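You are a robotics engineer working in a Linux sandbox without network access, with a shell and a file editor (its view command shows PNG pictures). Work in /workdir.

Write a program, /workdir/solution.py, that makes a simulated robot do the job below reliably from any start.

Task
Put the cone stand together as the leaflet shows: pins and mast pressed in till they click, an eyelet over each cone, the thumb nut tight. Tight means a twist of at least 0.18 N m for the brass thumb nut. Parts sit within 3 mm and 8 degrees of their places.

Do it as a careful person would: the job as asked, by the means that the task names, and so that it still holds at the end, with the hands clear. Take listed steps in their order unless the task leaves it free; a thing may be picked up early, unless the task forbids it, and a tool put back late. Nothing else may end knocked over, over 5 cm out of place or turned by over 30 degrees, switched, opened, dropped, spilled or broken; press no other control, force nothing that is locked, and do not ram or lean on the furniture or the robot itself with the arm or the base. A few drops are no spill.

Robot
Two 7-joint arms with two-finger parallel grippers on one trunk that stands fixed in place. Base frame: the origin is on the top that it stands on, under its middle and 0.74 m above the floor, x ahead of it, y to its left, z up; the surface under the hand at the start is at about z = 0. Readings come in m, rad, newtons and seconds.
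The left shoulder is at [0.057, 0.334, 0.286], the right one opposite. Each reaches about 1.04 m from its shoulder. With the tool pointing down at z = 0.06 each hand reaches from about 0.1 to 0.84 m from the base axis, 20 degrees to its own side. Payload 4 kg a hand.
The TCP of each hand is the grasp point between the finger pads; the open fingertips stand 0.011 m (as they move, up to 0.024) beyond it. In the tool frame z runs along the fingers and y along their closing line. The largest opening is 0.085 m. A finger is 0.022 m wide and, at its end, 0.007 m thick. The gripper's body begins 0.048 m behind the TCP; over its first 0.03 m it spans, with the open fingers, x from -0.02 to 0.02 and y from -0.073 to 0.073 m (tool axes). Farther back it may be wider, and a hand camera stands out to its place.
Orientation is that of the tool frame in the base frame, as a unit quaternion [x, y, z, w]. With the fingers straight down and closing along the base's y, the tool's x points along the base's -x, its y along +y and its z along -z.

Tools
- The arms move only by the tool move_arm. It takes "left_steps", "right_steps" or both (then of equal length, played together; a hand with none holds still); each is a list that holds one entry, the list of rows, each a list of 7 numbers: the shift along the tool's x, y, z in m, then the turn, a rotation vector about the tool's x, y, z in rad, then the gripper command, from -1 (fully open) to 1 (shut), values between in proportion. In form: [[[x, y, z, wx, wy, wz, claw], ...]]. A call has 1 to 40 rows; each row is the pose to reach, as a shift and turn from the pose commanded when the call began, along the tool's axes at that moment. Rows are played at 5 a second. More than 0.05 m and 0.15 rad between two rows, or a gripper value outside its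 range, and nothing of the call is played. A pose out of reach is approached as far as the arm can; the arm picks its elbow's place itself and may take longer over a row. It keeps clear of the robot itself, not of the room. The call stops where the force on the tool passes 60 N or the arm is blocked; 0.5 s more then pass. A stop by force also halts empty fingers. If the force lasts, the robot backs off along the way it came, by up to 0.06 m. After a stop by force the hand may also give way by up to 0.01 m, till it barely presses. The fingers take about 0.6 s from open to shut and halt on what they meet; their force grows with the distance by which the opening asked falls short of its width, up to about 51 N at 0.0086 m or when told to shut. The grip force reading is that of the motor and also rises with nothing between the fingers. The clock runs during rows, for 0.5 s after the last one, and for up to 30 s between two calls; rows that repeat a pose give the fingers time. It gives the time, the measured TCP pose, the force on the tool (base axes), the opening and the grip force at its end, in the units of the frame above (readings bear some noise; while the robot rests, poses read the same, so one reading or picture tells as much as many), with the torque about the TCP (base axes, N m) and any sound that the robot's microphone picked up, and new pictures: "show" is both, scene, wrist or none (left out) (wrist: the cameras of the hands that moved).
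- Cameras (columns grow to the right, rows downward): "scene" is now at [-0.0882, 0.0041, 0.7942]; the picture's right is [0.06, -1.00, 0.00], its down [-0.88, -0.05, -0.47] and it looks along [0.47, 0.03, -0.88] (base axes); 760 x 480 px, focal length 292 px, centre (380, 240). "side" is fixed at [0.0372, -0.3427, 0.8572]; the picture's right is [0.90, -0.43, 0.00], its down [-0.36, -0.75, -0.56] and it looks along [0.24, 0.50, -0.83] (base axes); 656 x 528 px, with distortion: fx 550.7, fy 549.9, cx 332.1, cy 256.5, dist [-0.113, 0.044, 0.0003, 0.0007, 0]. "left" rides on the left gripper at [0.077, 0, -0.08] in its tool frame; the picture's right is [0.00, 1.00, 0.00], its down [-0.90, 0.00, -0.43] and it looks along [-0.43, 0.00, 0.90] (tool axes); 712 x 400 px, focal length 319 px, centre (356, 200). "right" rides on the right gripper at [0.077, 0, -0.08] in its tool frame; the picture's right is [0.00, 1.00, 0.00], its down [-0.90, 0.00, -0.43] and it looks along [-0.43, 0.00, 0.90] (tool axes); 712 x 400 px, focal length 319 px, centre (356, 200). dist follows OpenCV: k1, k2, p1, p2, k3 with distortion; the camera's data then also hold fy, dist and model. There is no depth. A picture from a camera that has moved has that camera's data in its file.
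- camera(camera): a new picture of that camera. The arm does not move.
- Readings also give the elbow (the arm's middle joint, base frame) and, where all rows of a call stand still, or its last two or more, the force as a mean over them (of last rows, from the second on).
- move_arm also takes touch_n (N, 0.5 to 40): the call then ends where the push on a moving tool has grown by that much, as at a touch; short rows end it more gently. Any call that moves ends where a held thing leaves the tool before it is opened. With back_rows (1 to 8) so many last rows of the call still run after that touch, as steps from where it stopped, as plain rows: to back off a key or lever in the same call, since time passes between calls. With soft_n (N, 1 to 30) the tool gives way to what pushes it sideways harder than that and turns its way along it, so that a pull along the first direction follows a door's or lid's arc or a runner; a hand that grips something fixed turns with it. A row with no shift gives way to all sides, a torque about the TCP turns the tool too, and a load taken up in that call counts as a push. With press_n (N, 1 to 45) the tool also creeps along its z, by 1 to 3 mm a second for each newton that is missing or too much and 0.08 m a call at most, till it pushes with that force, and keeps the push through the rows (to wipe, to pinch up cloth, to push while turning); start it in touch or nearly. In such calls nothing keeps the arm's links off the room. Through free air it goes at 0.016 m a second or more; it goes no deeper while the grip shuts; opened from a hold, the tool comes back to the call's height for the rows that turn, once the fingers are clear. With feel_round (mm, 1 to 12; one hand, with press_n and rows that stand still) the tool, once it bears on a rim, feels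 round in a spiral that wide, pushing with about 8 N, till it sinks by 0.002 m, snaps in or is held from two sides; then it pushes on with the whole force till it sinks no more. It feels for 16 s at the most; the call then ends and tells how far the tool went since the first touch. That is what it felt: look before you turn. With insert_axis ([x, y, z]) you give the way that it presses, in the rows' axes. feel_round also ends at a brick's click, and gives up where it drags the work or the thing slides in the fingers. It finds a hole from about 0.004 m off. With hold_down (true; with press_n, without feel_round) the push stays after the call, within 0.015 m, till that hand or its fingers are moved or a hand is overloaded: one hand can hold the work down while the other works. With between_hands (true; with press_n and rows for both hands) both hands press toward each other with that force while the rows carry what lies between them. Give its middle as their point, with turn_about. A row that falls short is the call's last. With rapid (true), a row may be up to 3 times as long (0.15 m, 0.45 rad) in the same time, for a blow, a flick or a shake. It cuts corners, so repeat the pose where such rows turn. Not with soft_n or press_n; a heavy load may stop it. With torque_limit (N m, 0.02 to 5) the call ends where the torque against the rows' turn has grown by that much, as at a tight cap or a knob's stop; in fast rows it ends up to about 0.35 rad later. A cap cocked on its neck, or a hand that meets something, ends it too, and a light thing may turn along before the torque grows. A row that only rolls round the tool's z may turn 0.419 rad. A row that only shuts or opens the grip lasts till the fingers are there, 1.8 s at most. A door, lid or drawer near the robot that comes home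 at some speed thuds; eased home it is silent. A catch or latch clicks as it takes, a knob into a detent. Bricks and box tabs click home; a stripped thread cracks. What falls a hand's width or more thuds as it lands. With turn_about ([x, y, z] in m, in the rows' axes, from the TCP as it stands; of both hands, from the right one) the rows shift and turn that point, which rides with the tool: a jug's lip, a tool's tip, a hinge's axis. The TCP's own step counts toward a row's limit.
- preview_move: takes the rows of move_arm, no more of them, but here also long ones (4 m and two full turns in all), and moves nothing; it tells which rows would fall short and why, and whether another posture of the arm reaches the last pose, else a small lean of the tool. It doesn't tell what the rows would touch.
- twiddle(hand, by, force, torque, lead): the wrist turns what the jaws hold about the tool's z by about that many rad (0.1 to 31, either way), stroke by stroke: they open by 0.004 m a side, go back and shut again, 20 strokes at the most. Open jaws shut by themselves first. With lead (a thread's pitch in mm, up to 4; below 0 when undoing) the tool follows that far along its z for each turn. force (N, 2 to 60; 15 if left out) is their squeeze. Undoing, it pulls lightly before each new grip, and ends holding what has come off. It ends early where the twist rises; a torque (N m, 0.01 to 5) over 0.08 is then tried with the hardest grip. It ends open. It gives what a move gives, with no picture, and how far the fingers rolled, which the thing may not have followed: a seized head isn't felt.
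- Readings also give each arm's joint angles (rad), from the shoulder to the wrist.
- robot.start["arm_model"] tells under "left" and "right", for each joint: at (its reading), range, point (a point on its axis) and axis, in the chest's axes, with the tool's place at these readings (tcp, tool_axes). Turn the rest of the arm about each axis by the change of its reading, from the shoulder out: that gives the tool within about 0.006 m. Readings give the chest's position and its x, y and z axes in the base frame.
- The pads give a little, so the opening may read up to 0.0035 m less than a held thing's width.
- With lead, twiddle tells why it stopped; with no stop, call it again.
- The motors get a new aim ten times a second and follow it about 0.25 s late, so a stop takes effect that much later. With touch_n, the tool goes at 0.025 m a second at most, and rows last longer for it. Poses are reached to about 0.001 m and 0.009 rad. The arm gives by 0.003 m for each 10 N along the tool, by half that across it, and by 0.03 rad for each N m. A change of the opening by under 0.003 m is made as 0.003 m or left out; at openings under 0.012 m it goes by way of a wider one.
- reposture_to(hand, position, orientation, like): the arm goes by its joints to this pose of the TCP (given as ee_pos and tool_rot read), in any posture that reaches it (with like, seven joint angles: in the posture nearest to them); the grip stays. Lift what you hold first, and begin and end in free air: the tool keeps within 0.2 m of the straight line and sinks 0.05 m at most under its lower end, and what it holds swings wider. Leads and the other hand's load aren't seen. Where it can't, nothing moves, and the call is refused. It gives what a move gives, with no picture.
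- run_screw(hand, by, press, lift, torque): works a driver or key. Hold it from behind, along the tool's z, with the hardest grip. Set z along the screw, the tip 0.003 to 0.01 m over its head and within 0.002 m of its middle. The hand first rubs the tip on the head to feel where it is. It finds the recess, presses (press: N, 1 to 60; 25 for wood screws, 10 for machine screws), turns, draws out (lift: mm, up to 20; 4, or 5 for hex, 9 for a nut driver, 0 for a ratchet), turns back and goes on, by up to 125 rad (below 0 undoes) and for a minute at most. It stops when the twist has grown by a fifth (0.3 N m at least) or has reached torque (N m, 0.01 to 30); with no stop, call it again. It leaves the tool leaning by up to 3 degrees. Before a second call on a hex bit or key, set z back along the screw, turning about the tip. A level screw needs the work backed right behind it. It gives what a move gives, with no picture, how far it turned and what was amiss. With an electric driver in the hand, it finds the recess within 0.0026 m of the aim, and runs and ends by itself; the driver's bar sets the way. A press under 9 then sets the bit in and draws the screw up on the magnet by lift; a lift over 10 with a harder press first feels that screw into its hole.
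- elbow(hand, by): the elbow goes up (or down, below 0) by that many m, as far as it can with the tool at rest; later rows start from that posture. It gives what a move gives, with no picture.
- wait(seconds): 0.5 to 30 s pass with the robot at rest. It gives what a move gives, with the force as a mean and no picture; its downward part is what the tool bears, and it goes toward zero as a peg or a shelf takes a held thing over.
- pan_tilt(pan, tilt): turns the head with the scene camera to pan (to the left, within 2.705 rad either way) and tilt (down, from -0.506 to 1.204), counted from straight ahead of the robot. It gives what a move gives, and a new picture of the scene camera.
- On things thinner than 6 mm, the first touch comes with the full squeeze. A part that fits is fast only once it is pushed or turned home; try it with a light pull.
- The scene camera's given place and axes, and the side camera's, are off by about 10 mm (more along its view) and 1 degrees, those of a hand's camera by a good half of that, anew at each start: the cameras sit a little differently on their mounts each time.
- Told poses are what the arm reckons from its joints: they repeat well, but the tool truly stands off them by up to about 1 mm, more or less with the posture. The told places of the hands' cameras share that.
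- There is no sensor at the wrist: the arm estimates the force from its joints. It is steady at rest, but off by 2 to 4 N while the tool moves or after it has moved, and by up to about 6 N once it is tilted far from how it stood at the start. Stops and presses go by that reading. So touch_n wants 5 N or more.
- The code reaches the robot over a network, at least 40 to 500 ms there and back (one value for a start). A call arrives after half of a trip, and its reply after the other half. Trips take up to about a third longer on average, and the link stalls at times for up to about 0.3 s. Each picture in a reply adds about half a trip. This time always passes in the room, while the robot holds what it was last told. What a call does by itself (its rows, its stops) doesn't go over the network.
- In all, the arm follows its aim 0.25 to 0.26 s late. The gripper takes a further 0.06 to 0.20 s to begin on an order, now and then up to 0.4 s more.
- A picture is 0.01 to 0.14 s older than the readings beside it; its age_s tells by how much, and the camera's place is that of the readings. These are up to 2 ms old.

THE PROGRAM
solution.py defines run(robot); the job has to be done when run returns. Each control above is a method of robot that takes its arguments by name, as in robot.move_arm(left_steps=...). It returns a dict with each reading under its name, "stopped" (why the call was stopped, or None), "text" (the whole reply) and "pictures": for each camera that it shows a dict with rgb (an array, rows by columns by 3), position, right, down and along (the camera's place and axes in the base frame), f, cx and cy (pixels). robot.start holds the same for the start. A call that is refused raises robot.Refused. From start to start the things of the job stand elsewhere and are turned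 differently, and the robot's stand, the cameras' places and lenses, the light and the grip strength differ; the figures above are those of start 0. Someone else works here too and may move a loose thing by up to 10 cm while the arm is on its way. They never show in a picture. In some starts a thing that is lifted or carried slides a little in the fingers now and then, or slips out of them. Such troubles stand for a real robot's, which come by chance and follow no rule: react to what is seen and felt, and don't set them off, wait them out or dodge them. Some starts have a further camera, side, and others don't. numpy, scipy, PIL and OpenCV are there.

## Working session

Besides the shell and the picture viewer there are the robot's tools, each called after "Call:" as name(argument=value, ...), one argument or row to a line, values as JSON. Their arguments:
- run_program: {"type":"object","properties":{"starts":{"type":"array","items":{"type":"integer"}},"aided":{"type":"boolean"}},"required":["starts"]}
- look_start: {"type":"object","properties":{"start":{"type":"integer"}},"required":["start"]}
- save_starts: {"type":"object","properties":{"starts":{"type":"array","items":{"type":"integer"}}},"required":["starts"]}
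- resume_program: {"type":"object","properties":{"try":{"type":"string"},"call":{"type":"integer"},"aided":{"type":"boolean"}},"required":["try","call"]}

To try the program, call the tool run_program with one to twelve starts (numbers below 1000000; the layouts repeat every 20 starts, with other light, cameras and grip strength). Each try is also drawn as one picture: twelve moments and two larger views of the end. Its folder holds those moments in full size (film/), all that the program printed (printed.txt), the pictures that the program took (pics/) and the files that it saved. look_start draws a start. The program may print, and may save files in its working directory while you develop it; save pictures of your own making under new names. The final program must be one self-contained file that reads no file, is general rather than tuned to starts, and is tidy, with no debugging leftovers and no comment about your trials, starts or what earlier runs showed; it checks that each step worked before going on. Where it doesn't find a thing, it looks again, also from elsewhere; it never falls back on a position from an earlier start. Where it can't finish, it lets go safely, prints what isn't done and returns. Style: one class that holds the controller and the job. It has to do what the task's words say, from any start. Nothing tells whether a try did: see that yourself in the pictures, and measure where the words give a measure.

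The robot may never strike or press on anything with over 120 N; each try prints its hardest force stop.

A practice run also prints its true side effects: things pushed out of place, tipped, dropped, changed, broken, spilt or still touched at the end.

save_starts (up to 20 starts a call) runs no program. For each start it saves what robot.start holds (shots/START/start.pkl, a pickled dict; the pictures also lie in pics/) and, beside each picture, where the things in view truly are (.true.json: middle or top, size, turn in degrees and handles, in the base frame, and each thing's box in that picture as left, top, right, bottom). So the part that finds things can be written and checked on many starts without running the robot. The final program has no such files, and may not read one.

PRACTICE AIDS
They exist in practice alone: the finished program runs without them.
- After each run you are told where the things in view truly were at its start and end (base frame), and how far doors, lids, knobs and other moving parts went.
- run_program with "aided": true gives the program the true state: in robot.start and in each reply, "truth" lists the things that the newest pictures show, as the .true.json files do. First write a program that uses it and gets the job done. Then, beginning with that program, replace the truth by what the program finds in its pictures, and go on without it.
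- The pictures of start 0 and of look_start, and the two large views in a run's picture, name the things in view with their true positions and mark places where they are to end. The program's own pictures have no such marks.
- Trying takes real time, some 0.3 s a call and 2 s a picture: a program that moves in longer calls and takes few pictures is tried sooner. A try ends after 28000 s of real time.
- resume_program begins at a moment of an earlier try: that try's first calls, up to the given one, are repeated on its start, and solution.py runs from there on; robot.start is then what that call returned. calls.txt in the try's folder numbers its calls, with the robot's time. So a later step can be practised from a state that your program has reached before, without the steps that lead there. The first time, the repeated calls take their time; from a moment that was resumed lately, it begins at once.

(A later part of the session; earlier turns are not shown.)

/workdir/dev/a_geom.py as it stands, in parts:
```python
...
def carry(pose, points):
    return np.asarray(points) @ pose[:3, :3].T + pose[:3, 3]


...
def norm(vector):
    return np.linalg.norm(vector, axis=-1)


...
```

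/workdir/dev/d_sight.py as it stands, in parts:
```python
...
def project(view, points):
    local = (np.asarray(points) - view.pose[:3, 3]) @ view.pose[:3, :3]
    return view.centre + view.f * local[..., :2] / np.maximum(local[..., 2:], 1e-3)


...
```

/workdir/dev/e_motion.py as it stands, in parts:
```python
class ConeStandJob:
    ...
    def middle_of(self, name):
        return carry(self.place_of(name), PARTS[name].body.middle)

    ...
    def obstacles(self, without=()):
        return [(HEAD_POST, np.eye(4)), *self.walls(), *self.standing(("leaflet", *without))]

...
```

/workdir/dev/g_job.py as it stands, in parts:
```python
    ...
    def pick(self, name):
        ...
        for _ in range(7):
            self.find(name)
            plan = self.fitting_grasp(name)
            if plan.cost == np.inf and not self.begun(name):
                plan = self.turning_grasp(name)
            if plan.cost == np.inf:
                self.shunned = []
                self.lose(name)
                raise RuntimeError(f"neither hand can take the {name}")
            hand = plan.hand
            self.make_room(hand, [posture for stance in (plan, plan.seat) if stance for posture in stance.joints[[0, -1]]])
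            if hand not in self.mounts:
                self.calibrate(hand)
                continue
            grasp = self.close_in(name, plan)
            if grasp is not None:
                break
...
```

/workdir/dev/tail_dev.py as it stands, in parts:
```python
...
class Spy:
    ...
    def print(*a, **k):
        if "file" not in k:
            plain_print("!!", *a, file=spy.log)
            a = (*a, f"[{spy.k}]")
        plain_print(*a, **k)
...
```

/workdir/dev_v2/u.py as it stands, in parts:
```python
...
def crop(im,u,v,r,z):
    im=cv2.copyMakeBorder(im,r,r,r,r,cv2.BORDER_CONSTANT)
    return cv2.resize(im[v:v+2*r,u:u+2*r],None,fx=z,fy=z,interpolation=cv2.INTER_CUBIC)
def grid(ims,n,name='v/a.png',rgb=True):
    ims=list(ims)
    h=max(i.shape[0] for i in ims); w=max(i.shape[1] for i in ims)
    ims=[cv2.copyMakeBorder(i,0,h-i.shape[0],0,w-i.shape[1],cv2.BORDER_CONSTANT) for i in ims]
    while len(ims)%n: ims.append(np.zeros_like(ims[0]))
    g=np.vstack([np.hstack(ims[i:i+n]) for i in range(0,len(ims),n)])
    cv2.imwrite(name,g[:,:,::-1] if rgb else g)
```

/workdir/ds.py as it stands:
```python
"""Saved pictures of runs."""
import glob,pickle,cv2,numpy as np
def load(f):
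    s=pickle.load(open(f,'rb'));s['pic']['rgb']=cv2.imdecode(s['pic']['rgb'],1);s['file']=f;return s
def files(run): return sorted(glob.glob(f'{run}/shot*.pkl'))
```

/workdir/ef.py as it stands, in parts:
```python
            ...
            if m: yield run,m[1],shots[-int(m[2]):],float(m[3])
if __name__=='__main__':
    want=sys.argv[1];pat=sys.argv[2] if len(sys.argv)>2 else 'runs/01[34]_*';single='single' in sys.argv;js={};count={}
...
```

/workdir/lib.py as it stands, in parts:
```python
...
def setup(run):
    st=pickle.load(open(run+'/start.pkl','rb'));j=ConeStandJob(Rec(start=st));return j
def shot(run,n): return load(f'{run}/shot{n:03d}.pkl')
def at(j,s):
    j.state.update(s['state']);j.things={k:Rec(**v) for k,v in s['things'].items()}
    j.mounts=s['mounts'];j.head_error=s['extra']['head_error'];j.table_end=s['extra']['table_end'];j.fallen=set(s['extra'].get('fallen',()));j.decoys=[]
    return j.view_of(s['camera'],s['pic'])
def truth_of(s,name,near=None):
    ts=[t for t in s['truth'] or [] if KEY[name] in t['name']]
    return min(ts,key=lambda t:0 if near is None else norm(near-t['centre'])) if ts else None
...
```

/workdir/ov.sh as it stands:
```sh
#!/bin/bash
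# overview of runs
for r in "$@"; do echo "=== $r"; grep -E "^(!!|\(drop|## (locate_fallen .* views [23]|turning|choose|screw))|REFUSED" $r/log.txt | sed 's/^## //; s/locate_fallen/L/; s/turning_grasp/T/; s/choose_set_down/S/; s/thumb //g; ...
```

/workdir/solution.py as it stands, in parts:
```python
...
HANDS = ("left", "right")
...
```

```bash
cd /workdir && ./ov.sh runs/016_start28 | cut -c1-125 | head -24; ./ov.sh runs/016_start35 | cut -c1-125 | grep -v "look from" | head -50; cat lastlook.py t13.py; ls runs/016_start34 | tail -5
```

```text
=== runs/016_start28
(drop first pin at [-0.051, 0.06, 0.131] from the base)
!! First pin: the first pin slipped out of the fingers.
L first pin score 0.85 at [241, 280, 32] lean 34/34 err [0.1, 0.2, 0.7]
(drop second pin at [-0.023, 0.167, 0.111] from the base)
!! Second pin: the second pin slipped out of the fingers.
L second pin score 0.79 at [270, 357, 57] lean 0/0 err [0.0, 0.1, -0.1]
(drop red cone at [-0.044, 0.015, 0.156] from the base)
!! Red cone: the red cone slipped out of the fingers.
L red cone score 0.73 at [244, 271, 17] lean 97/97 err [0.1, 0.2, 0.5]
T ('red cone',) none
!! Red cone: neither hand can take the red cone.
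L red cone score 0.80 at [244, 271, 17] lean 97/97 err [-0.1, 0.1, 0.5]
T ('red cone',) none
!! Red cone: neither hand can take the red cone.
L red cone score 0.79 at [244, 271, 17] lean 97/97 err [-0.1, 0.1, 0.5]
T ('red cone',) none
!! Red cone: neither hand can take the red cone.
L red cone score 0.79 at [244, 271, 17] lean 97/97 err [-0.1, 0.3, 0.5]
T ('red cone',) none
!! Red cone: neither hand can take the red cone.
L red cone score 0.80 at [244, 271, 17] lean 97/97 err [-0.2, 0.3, 0.5]
T ('red cone',) none
!! Red cone: neither hand can take the red cone.
=== runs/016_start35
(drop first pin at [-0.022, 0.052, 0.1] from the base)
!! First pin: the first pin slipped out of the fingers.
L first pin score 0.77 at [196, 205, 19] lean 117/117 err [-0.2, -0.2, 0.5]
T ('first pin',) right cost 21.5 tl 34 cam 0.6 slant 82 tcp [-19.0, 0.0, 35.0]
S ('right', 'first pin') right cost 13.5 tl 49 cam -0.8 rest 34
L first pin score 0.85 at [270, 545, 32] lean 34/35 err [-0.7, -0.5, 0.7]
(drop second pin at [0.033, -0.045, 0.099] from the base)
!! Second pin: the second pin doesn't show in the fingers as it should.
S ('left', 'second pin') left cost 2.7 tl 11 cam 0.2 rest 34
L second pin score 0.80 at [267, 487, 32] lean 34/34 err [0.1, -0.1, 0.7]
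(drop red cone at [-0.001, -0.079, 0.16] from the base)
!! Red cone: the red cone slipped out of the fingers.
L red cone score 0.66 at [239, 61, 17] lean 97/97 err [0.8, -0.3, 0.5]
T ('red cone',) left cost 13.3 tl 46 cam -0.7 slant 51 tcp [13.0, 0.0, 44.0]
S ('left', 'red cone') left cost 2.8 tl 51 cam 0.8 rest 0
211 reposture_to REFUSED it found no way there; nothing moved {'hand': 'left', 'position': [0.3023421895299925, 0.46699824697
L red cone score 0.83 at [291, 473, 33] lean 0/0 err [0.2, -0.1, 0.0]
(drop gold cone at [0.007, -0.041, 0.176] from the base)
!! Gold cone: the gold cone slipped out of the fingers.
L gold cone score 0.67 at [11, 276, 17] lean 97/97 err [0.2, -0.9, 0.5]
T ('gold cone',) none
!! Gold cone: neither hand can take the gold cone.
L gold cone score 0.74 at [10, 277, 17] lean 97/97 err [-0.7, -0.5, 0.5]
T ('gold cone',) none
!! Gold cone: neither hand can take the gold cone.
375 reposture_to REFUSED it found no way there; nothing moved {'hand': 'right', 'position': [0.001034602203913862, 0.22879891
L gold cone views 2 score 0.71 at [11, 276, 18] lean 96/97 err [0.0, -1.2, 0.8]
T ('gold cone',) none
!! Gold cone: neither hand can take the gold cone.
L gold cone views 2 score 0.71 at [11, 276, 20] lean 98/97 err [-0.3, -0.9, 3.1]
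T ('gold cone',) none
!! Gold cone: neither hand can take the gold cone.
L gold cone score 0.70 at [11, 276, 17] lean 97/97 err [-0.3, -0.7, 0.5]
T ('gold cone',) none
!! Gold cone: neither hand can take the gold cone.
L gold cone score 0.73 at [11, 276, 17] lean 97/97 err [0.3, -0.7, 0.5]
T ('gold cone',) none
!! Gold cone: neither hand can take the gold cone.
L gold cone views 2 score 0.67 at [11, 276, 18] lean 97/97 err [-0.3, -1.0, 1.5]
T ('gold cone',) none
!! Gold cone: neither hand can take the gold cone.
L gold cone views 2 score 0.77 at [12, 276, 17] lean 97/97 err [0.7, -1.0, 0.5]
T ('gold cone',) none
!! Gold cone: neither hand can take the gold cone.
L gold cone views 2 score 0.74 at [11, 276, 17] lean 97/97 err [0.4, -1.1, 0.5]
T ('gold cone',) none
!! Gold cone: neither hand can take the gold cone.
L gold cone score 0.68 at [11, 276, 18] lean 97/97 err [-0.4, -0.9, 1.2]
T ('gold cone',) none
"""the pictures of the first inspection after a given call.  usage: lastlook.py 016_start28:139 ..."""
exec(open('lib.py').read())
import re
ims=[]
for a in sys.argv[1:]:
    run,c=a.split(':');run='runs/'+run;ns=[]
    for l in open(run+'/log.txt'):
        m=re.match(r'(\d+) cpu .* shot (\d+) .*inspect',l)
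        if m and int(m[1])>int(c): ns.append(int(m[2]))
    for n in ns[1:3]:
        im=shot(run,n)['pic']['rgb'].copy();cv2.putText(im,f'{run[5:]} {n}',(5,20),0,.6,(255,255,0),2);ims.append(cv2.resize(im,None,fx=.65,fy=.65,interpolation=cv2.INTER_AREA))
grid(ims,4)
"""why is there no fitting grasp for the second pin?"""
import sys,time
src=open('solution.py').read()
exec(src[:src.index('import pickle, sys, time, traceback')])
import pickle
from ds import files,load
np.set_printoptions(precision=1,suppress=True,linewidth=200)
for run in sys.argv[1:]:
    st=pickle.load(open(run+'/start.pkl','rb'));j=ConeStandJob(Rec(start=st))
    ss=[load(f) for f in files(run)[:20]]
    s=[s for s in ss if s['things']['first pin']['on']=='base'][0]
    j.state.update(s['state']);j.things={k:Rec(**v) for k,v in s['things'].items()};j.mounts={h:np.eye(4) for h in HANDS};j.table_end=s['extra']['table_end']
    name='second pin';part=STEPS[name]
    print(run,'block',j.place_of('block')[:2,3]*1e3,np.degrees(heading(j.place_of('block'))).round())
    for tilt in (0,.25,-.25,.3,-.3,.4,-.4,.5,-.5):
        grip=fitting_grip(part,tilt)
        poses=np.array(turns_of(j.place_of(name),part.sides))@grip
        sp=carried_balls(poses,hand_balls(part.opening))
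        obs=j.obstacles((name,))
        g=np.array([gap_to_body(sp,*b) for b in obs])
        out=[]
        for hand in HANDS:
            p=j.grasp_stance(hand,name,poses,part.opening,0);q=j.seat_stance(hand,name,grip)
            out.append((round(float(p.cost),1),round(float(q.cost),1)))
        k=g.min(0).argmax()
        print('  ',tilt,out,'best gap',(g[:,k]*1e3).min().round(1),'by',g[:,k].argmin(),'of',len(obs))
shot165.pkl
shot166.pkl
shot167.pkl
solution.py
start.pkl
```

```bash
cd /workdir && cat > top.py <<'EOF'
"""top view of the believed scene at a shot.  usage: top.py 016_start28:60 ..."""
exec(open('lib.py').read())
def topview(j,extra=(),c=None,r=0.22):
    im=np.full((600,600,3),255,np.uint8)
    P=lambda p:np.int32(np.round(np.c_[300-(p[:,1]-c[1])/r*300,300-(p[:,0]-c[0])/r*300]))
    for b,p in j.obstacles():
        for s in b.solids:
            q=carry(p,s.corners)
            cv2.polylines(im,[cv2.convexHull(P(q))],True,(0,0,0) if q[:,2].min()<0.08 else (170,170,170),1,cv2.LINE_AA)
    for a in j.arms.values(): cv2.circle(im,tuple(P(a.points[:1])[0].tolist()),int(.052/r*300),(0,0,255),1)
    for sp,col in extra:
        for s,q in zip(sp,P(sp)): cv2.circle(im,tuple(q.tolist()),max(1,int(s[3]/r*300)),col,1)
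    return im
if __name__=='__main__':
    import re
    ims=[]
    for a in sys.argv[1:]:
        run,name=a.split(':');run='runs/'+run;j=setup(run)
        txt=open(run+'/log.txt').read();k=txt.rindex(f"neither hand can take the {name}")
        n=int(re.findall(r'shot (\d+)',txt[:k])[-1]);s=shot(run,n);at(j,s);print(run,n)
        ims.append(topview(j,c=j.middle_of(name)));ims.append(cv2.resize(s['pic']['rgb'],(1068,600)))
    grid(ims,2)
EOF
python3 top.py "016_start28:red cone" "016_start34:guide bar" "016_start35:gold cone"; cat dev/u.py; python3 -c "
import cv2;i=cv2.imread('v/a.png');print(i.shape)"
```

```text
runs/016_start28 83
runs/016_start34 167
runs/016_start35 426
import cv2,numpy as np,glob,pickle,os
def shots(run):
    return [pickle.load(open(f,'rb')) for f in sorted(glob.glob(f'{run}/shot*.pkl'))]
def crop(im,u,v,r,z):
    im=cv2.copyMakeBorder(im,r,r,r,r,cv2.BORDER_CONSTANT)
    return cv2.resize(im[v:v+2*r,u:u+2*r],None,fx=z,fy=z,interpolation=cv2.INTER_CUBIC)
def grid(ims,n,name='v/a.png',rgb=True):
    ims=list(ims)
    h=max(i.shape[0] for i in ims); w=max(i.shape[1] for i in ims)
    ims=[cv2.copyMakeBorder(i,0,h-i.shape[0],0,w-i.shape[1],cv2.BORDER_CONSTANT) for i in ims]
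    while len(ims)%n: ims.append(np.zeros_like(ims[0]))
    g=np.vstack([np.hstack(ims[i:i+n]) for i in range(0,len(ims),n)])
    cv2.imwrite(name,g[:,:,::-1] if rgb else g)
(1800, 2136, 3)
```

```bash
cd /workdir && python3 -c "
import cv2;i=cv2.imread('v/a.png');cv2.imwrite('v/a.png',cv2.resize(i[:,:1668],None,fx=.75,fy=.75,interpolation=cv2.INTER_AREA))"; python3 - <<'EOF'
import cv2;print(cv2.imread('/workdir/v/a.png').shape)
EOF
```

```text
(1350, 1251, 3)
```

View /workdir/v/a.png

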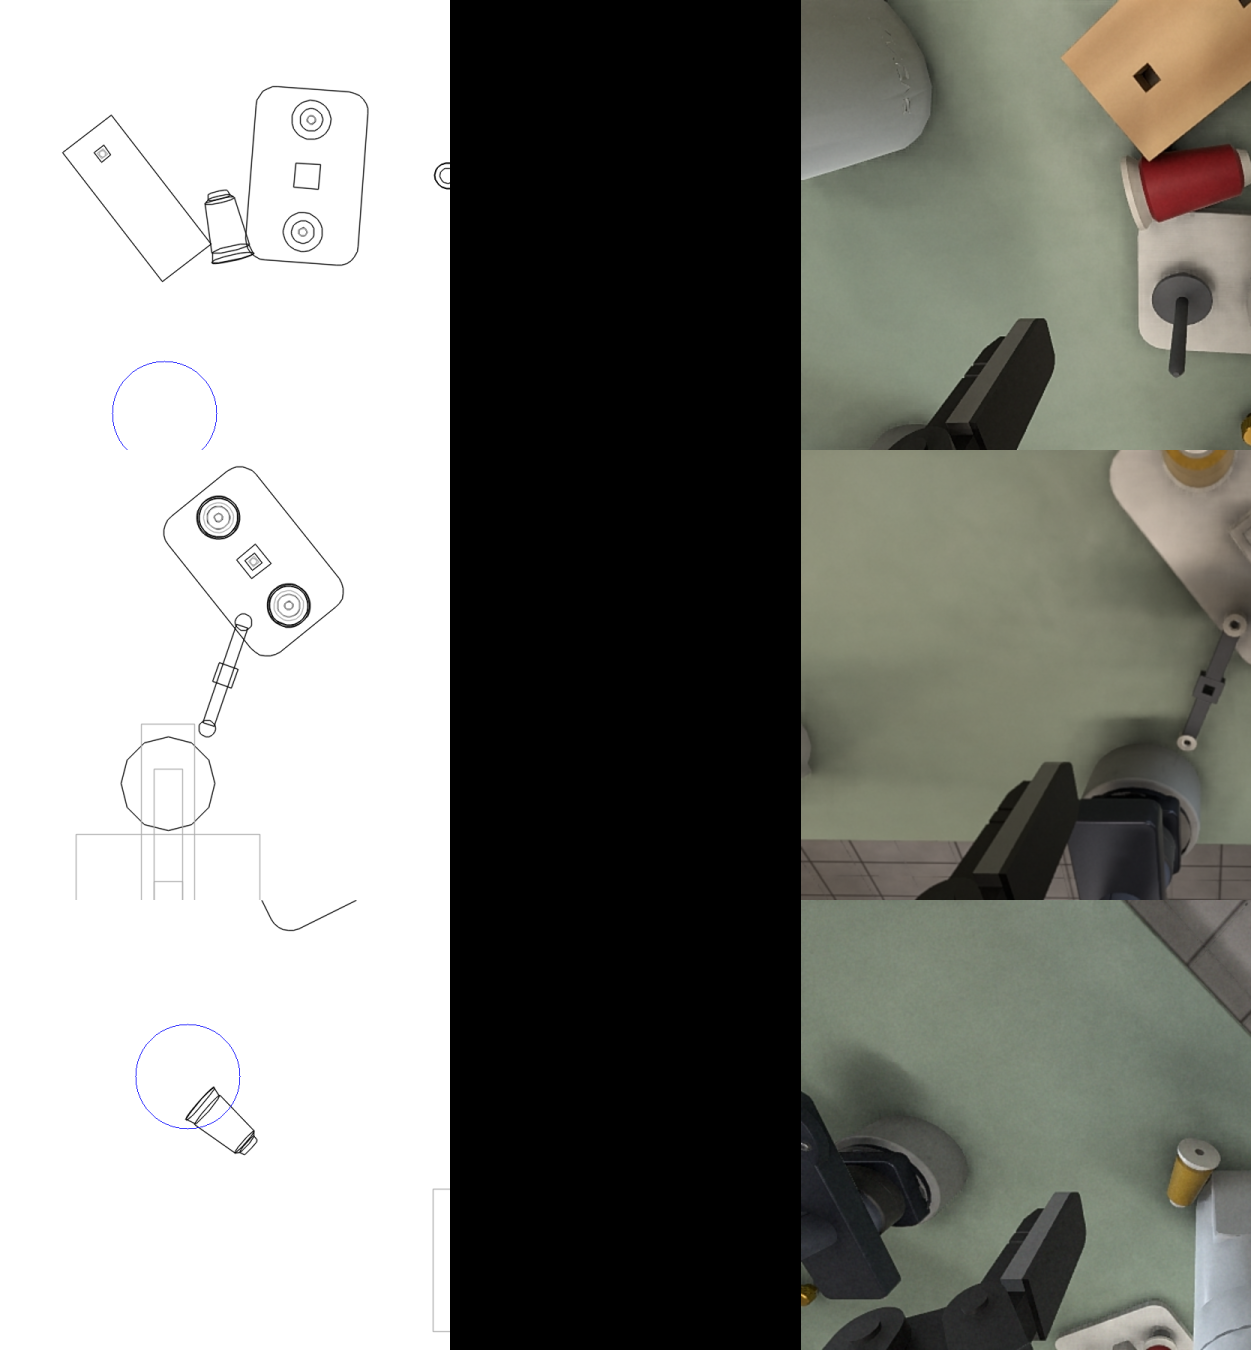

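```bash
cd /workdir && grep -nE "heard|measure_seated" runs/016_start32/log.txt | cut -c1-230 | head -30; ls runs/016_start32 | grep -v shot; cat runs/016_start32/calls.txt | head -3
```

```text
25:22 t 71 cpu 0.0 travel/travel/take_posture/let_fall/set_fingers move_arm r  [0.2569, -0.0067, 0.1664] w 0.0165 F [-1.8, 1.3, 1.1]  heard: thud
31:## measure_seated first pin sup 0.23 dz 0.9 at [255, -17, 48] lean 1/0 err [-1.6, -9.0, -10.6]
36:## measure_seated first pin sup 0.20 dz 7.5 at [255, -17, 55] lean 1/0 err [-1.8, -9.4, -4.0]
39:## measure_seated first pin sup 0.30 dz 1.2 at [257, -16, 49] lean 0/0 err [-0.2, -7.8, -10.3]
75:63 t 159 cpu 0.0 press_home/sink/press move_arm r {'press_n': 30} [0.2568, -0.0164, 0.0526] w 0.0081 F [-4.9, -4.3, 28.9]  heard: snap
80:## measure_seated first pin sup 0.79 dz -1.1 at [257, -16, 46] lean 0/0 err [-0.4, -0.4, -1.6]
94:80 t 193 cpu 0.0 line_up/line_up/travel/travel/reach move_arm r  [0.3386, 0.044, 0.1229] w 0.0 F [-2.2, 1.2, 2.3]  heard: thud | stopped in row 6 (right hand): the held thing left the tool; the commanded pose is now the measure
99:## measure_seated second pin sup 0.00 dz 2.5 at [348, 44, 50] lean 0/0 err [91.4, 60.5, 2.0]
107:## measure_seated second pin sup 0.26 dz 0.5 at [349, 44, 48] lean 0/0 err [91.5, 60.0, 0.0]
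113:## measure_seated second pin sup 0.00 dz 0.4 at [348, 44, 48] lean 0/0 err [91.3, 59.6, -0.1]
216:182 t 436 cpu 0.0 press_home/sink/press move_arm r {'press_n': 30} [0.3474, 0.0442, 0.0529] w 0.0081 F [-7.9, -7.6, 30.4]  heard: snap
221:## measure_seated second pin sup 0.84 dz -0.2 at [349, 44, 47] lean 0/0 err [-0.4, 0.3, -0.7]
236:199 t 468 cpu 0.0 travel/travel/take_posture/let_fall/set_fingers move_arm r  [0.1782, -0.0312, 0.1625] w 0.0432 F [-2.1, 0.3, -1.1]  heard: thud
368:## measure_seated red cone sup 0.89 dz -0.2 at [257, -16, 59] lean 0/0 err [-0.3, 0.3, -0.2]
390:## measure_seated gold cone sup 0.19 dz 5.8 at [349, 45, 65] lean 1/30 err [-8.3, 15.8, -41.2]
394:## measure_seated gold cone sup 0.05 dz 0.3 at [349, 44, 59] lean 0/30 err [-8.3, 15.2, -46.7]
397:## measure_seated gold cone sup 0.06 dz 0.0 at [348, 44, 59] lean 0/30 err [-8.8, 15.0, -47.0]
501:## measure_seated gold cone sup 0.89 dz 1.3 at [348, 45, 60] lean 0/0 err [-0.7, -0.3, 0.3]
517:422 t 1022 cpu 0.0 travel/travel/take_posture/let_fall/set_fingers move_arm r  [0.3164, 0.139, 0.2696] w 0.02 F [-1.0, 1.3, 0.5]  heard: thud
561:459 t 1110 cpu 0.0 press_home/sink/press move_arm r {'press_n': 30} [0.3023, 0.0152, 0.1614] w 0.0119 F [-6.7, -5.4, 28.3]  heard: snap
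566:## measure_seated mast sup 0.76 dz 1.2 at [302, 15, 105] lean 0/0 err [-0.9, 0.5, 1.3]
calls.txt
film
film.png
log.txt
pics
printed.txt
solution.py
start.pkl
1 10.9 s reposture_to
2 13.6 s reposture_to
3 13.8 s camera
```

```bash
cd /workdir && cat > tr.py <<'EOF'
"""truth of named things through a run.  usage: tr.py 016_start32 pin cone"""
import sys,glob,pickle
last={}
for f in sorted(glob.glob('runs/'+sys.argv[1]+'/shot*.pkl')):
    s=pickle.load(open(f,'rb'))
    for t in s['truth'] or []:
        if any(k in t['name'] for k in sys.argv[2:]):
            v=([round(x*1e3) for x in t['centre']],t.get('tilt'))
            k=t['name']
            if v not in last.get(k,[])[-2:]: print(f[-7:-4],s['call'],k[:30],v,s['tag'][-40:]);last.setdefault(k,[]).append(v)
EOF
python3 tr.py 016_start32 "spool pin" "stand base" "white" | cut -c1-130 | tail -32
```

```text
001 3 cone stand base ([303, 14, 18], 0) take/pick/calibrate/look
001 3 spool pin ([197, 205, 57], 0) take/pick/calibrate/look
001 3 spool pin ([252, 210, 57], 0) take/pick/calibrate/look
007 26 spool pin ([257, -8, 59], 0) find/seen_in_place/look
016 54 spool pin ([257, -16, 79], 0) line_up/line_up/look
016 54 spool pin ([252, 210, 57], 0) line_up/line_up/look
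017 56 spool pin ([257, -16, 65], 0) line_up/line_up/look
018 67 spool pin ([257, -16, 48], 0) seen_in_place/look
018 67 spool pin ([252, 210, 57], 0) seen_in_place/look
021 83 spool pin ([464, -15, 13], 105) find/seen_in_place/look
022 89 spool pin ([257, -16, 48], 0) find/seen_in_place/views_round/look
030 115 spool pin ([416, 151, 52], 105) take/set_aside/look
031 125 spool pin ([417, 152, 12], 105) take/set_aside/inspect/views_round/look
032 129 spool pin ([257, -16, 48], 0) take/set_aside/inspect/views_round/look
036 145 spool pin ([208, 90, 73], 34) take/set_aside/look
037 154 spool pin ([208, 90, 31], 35) take/set_aside/inspect/views_round/look
038 157 spool pin ([257, -16, 48], 0) take/set_aside/inspect/views_round/look
042 174 spool pin ([349, 44, 79], 0) line_up/line_up/look
043 176 spool pin ([349, 44, 65], 0) line_up/line_up/look
044 186 spool pin ([257, -16, 48], 0) seen_in_place/look
044 186 spool pin ([349, 44, 48], 0) seen_in_place/look
080 327 spool pin ([349, 44, 48], 1) find/search/inspect/views_round/look
081 330 spool pin ([257, -16, 48], 0) find/search/inspect/views_round/look
081 330 spool pin ([349, 44, 48], 0) find/search/inspect/views_round/look
089 348 spool pin ([348, 42, 49], 4) find/search/inspect/views_round/look
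090 350 spool pin ([257, -16, 48], 0) find/lookouts/views_round/look
096 373 spool pin ([348, 43, 49], 2) take/set_aside/look
104 408 spool pin ([349, 44, 49], 0) seen_in_place/look
105 413 spool pin ([257, -16, 48], 0) take/pick/close_in/look
```

```bash
cd /workdir && awk '$1>=310 && $1<=352' runs/016_start32/log.txt | grep -E "^[0-9]" | cut -c1-200 | sed 's/views_round\///; s/travel\/travel/tv/' | head -48
```

```text
310 t 744 cpu 0.0 line_up/line_up/tv/reach move_arm r  [0.3491, 0.0441, 0.1661] w 0.0339 F [-2.4, 0.2, 1.2]  
311 t 745 cpu 0.0 line_up/line_up/travel/reach move_arm r  [0.3531, 0.0376, 0.1672] w 0.0339 F [-3.6, -0.8, 1.2]  
312 t 746 cpu 0.0 line_up/line_up/travel/let_fall/set_fingers move_arm r  [0.3532, 0.0376, 0.1671] w 0.042 F [-3.2, -0.3, 1.2]  
313 t 748 cpu 0.0 line_up/line_up/travel/let_fall/set_fingers move_arm r  [0.3532, 0.0376, 0.167] w 0.0 F [-3.0, -0.3, 1.4]  
314 t 750 cpu 0.0 recover/rise move_arm r  [0.3531, 0.0375, 0.2071] w 0.0 F [-0.9, -1.2, 0.2]  
315 t 753 cpu 0.0 recover wait r  [0.3531, 0.0375, 0.2069] w 0.0 F [-0.8, -1.2, 0.1]  
316 cpu 0.0 shot 75 right find/seen_in_place/look
317 t 758 cpu 1.5 tv/take_posture/take_posture reposture_to r  [0.2986, 0.0442, 0.189] w 0.0 F [-2.3, -0.1, 2.7] dq 0.01 q [1.0, 0.4, 0.0, 1.7, -0.0, 1.0, 2.1] 
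318 t 760 cpu 0.0 seen_in_place/tv/set_fingers move_arm r  [0.2985, 0.0441, 0.189] w 0.0847 F [-1.9, -0.9, 2.4]  
319 cpu 0.0 shot 76 right find/seen_in_place/look
320 t 768 cpu 1.2 tv/take_posture/take_posture reposture_to r  [0.3739, 0.0877, 0.1886] w 0.0847 F [-1.0, 0.4, -0.3] dq 0.01 q [0.9, 0.6, -0.0, 1.4, 0.0, 1.1, 0.1] 
321 cpu 0.0 shot 77 right find/seen_in_place/look
322 t 771 cpu 1.4 tv/take_posture/take_posture reposture_to r  [0.3785, 0.0809, 0.2798] w 0.0847 F [-1.2, 0.6, -0.1] dq 0.02 q [0.9, 0.5, -0.0, 1.2, 0.0, 1.4, 0.1] 
323 cpu 0.0 shot 78 right find/lookouts/look
324 t 774 cpu 1.0 tv/take_posture/take_posture reposture_to r  [0.3563, 0.0396, 0.1801] w 0.0847 F [-1.6, 1.4, 0.8] dq 0.03 q [0.9, 0.5, -0.0, 1.6, 0.0, 1.0, 0.1] 
325 cpu 0.0 shot 79 right find/search/inspect/look
326 t 782 cpu 0.5 tv/take_posture/take_posture reposture_to r  [0.3566, -0.0468, 0.1299] w 0.0847 F [-1.1, 1.6, 0.8] dq 0.01 q [0.8, 0.5, 0.0, 1.9, -0.0, 0.8, -1.8] 
327 cpu 0.0 shot 80 right find/search/inspect/look
328 t 795 cpu 0.5 tv/take_posture/take_posture reposture_to r  [0.2819, -0.0042, 0.1898] w 0.0847 F [-0.7, 1.4, 1.1] dq 0.06 q [0.9, 0.3, -0.1, 1.9, 0.0, 0.9, 2.1] 
329 t 796 cpu 0.0 inspect/tv/reach move_arm r  [0.2819, -0.0041, 0.1296] w 0.0847 F [-1.8, 0.0, 2.3]  
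330 cpu 0.0 shot 81 right find/search/inspect/look
331 t 804 cpu 5.7 lookouts/tv/reach move_arm r  [0.2819, -0.0041, 0.1594] w 0.0847 F [-0.7, 1.3, 0.9]  
332 t 806 cpu 0.0 tv/take_posture/take_posture reposture_to r  [0.3025, 0.038, 0.2798] w 0.0847 F [-0.9, 1.6, 0.5] dq 0.02 q [1.0, 0.3, -0.0, 1.5, 0.0, 1.3, 2.1] 
333 cpu 0.0 shot 82 right find/lookouts/look
334 t 809 cpu 1.0 tv/take_posture/take_posture reposture_to r  [0.33, 0.0384, 0.1803] w 0.0847 F [-0.8, 1.8, 1.8] dq 0.03 q [0.9, 0.5, -0.0, 1.7, 0.0, 1.0, 2.2] 
335 cpu 0.0 shot 83 right find/search/inspect/look
336 t 816 cpu 0.5 tv/take_posture/take_posture reposture_to r  [0.4045, 0.0814, 0.1293] w 0.0847 F [-1.0, 1.2, 1.9] dq 0.00 q [0.9, 0.7, 0.0, 1.4, -0.0, 1.0, 0.2] 
337 cpu 0.0 shot 84 right find/search/inspect/look
338 t 818 cpu 0.4 inspect/tv/reach move_arm r  [0.4044, 0.0815, 0.1595] w 0.0847 F [-2.0, 0.2, 2.5]  
339 t 825 cpu 0.0 tv/take_posture/take_posture reposture_to r  [0.4054, -0.0055, 0.1296] w 0.0847 F [-0.8, 2.1, 0.3] dq 0.02 q [0.8, 0.6, 0.0, 1.7, -0.0, 0.9, -1.8] 
340 cpu 0.0 shot 85 right find/search/inspect/look
341 cpu 4.8 shot 86 scene find/lookouts/look
342 t 833 cpu 1.1 tv/take_posture/take_posture reposture_to r  [0.4183, 0.0067, 0.1801] w 0.0847 F [-0.9, -0.2, 0.6] dq 0.03 q [0.8, 0.5, 0.0, 1.5, -0.0, 1.1, -1.8] 
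343 cpu 0.0 shot 87 right find/search/inspect/look
344 t 840 cpu 0.4 tv/take_posture/take_posture reposture_to r  [0.4178, 0.0935, 0.1299] w 0.0847 F [-1.3, -0.1, -0.5] dq 0.02 q [0.9, 0.7, -0.0, 1.4, 0.0, 1.0, 0.2] 
345 cpu 0.0 shot 88 right find/search/inspect/look
346 t 842 cpu 0.5 inspect/tv/reach move_arm r  [0.4177, 0.0933, 0.16] w 0.0847 F [-2.3, -0.2, 0.6]  
347 t 849 cpu 0.0 tv/take_posture/take_posture reposture_to r  [0.3434, 0.0501, 0.1296] w 0.0847 F [-2.0, 1.7, 2.0] dq 0.03 q [0.9, 0.6, -0.0, 1.7, 0.0, 0.9, 2.2] 
348 cpu 0.0 shot 89 right find/search/inspect/look
349 t 856 cpu 5.7 tv/take_posture/take_posture reposture_to r  [0.3075, 0.032, 0.2803] w 0.0847 F [-1.3, 1.7, 1.1] dq 0.02 q [1.0, 0.3, 0.0, 1.5, -0.0, 1.3, 2.2] 
350 cpu 0.0 shot 90 right find/lookouts/look
351 t 860 cpu 1.0 tv/take_posture/take_posture reposture_to r  [0.2979, -0.0053, 0.1794] w 0.0847 F [-0.3, -0.6, 2.0] dq 0.01 q [0.9, 0.4, -0.0, 1.8, 0.0, 0.9, 2.2] 
352 cpu 0.0 shot 91 right find/search/inspect/look
```

```bash
cd /workdir && cat > q1.py <<'EOF'
exec(open('lib.py').read())
ims=[]
def best(run,cond,k):
    out=[]
    for f in files(run):
        s=pickle.load(open(f,'rb'))
        t=truth_of(s,'guide bar')
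        if t is None or s['camera'] not in HANDS or not cond(t): continue
        p=s['pic'];d=np.array(t['centre'])-p['position']
        if d@p['along']>0.8*norm(d): out.append((norm(d),f))
    return [f for _,f in sorted(out)[:k]]
for run,cond in (('runs/016_start34',lambda t:t['tilt']>150),('runs/016_start29',lambda t:t['tilt']<5 and t['centre'][2]<.01),('runs/016_start30',lambda t:80<t['tilt']<100),('runs/016_start30',lambda t:t['tilt']<5 and t['centre'][2]<.01)):
    j=setup(run)
    for f in best(run,cond,8)[::4]:
        s=load(f);v=at(j,s);t=truth_of(s,'guide bar');u=project(v,np.array(t['centre']));print(f,t['tilt'],t['size'] if 'size' in t else '')
        from dev.u import crop
        ims.append(crop(s['pic']['rgb'],int(u[0]),int(u[1]),110,2))
grid(ims,4)
EOF
python3 q1.py
```

```text
runs/016_start34/shot162.pkl 173 [0.126, 0.02, 0.009]
runs/016_start34/shot150.pkl 173 [0.126, 0.02, 0.009]
runs/016_start29/shot135.pkl 0 [0.126, 0.02, 0.009]
runs/016_start29/shot089.pkl 0 [0.126, 0.02, 0.009]
runs/016_start30/shot402.pkl 90 [0.126, 0.02, 0.009]
runs/016_start30/shot370.pkl 90 [0.126, 0.02, 0.009]
runs/016_start30/shot108.pkl 0 [0.126, 0.02, 0.009]
runs/016_start30/shot046.pkl 0 [0.126, 0.02, 0.009]
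```

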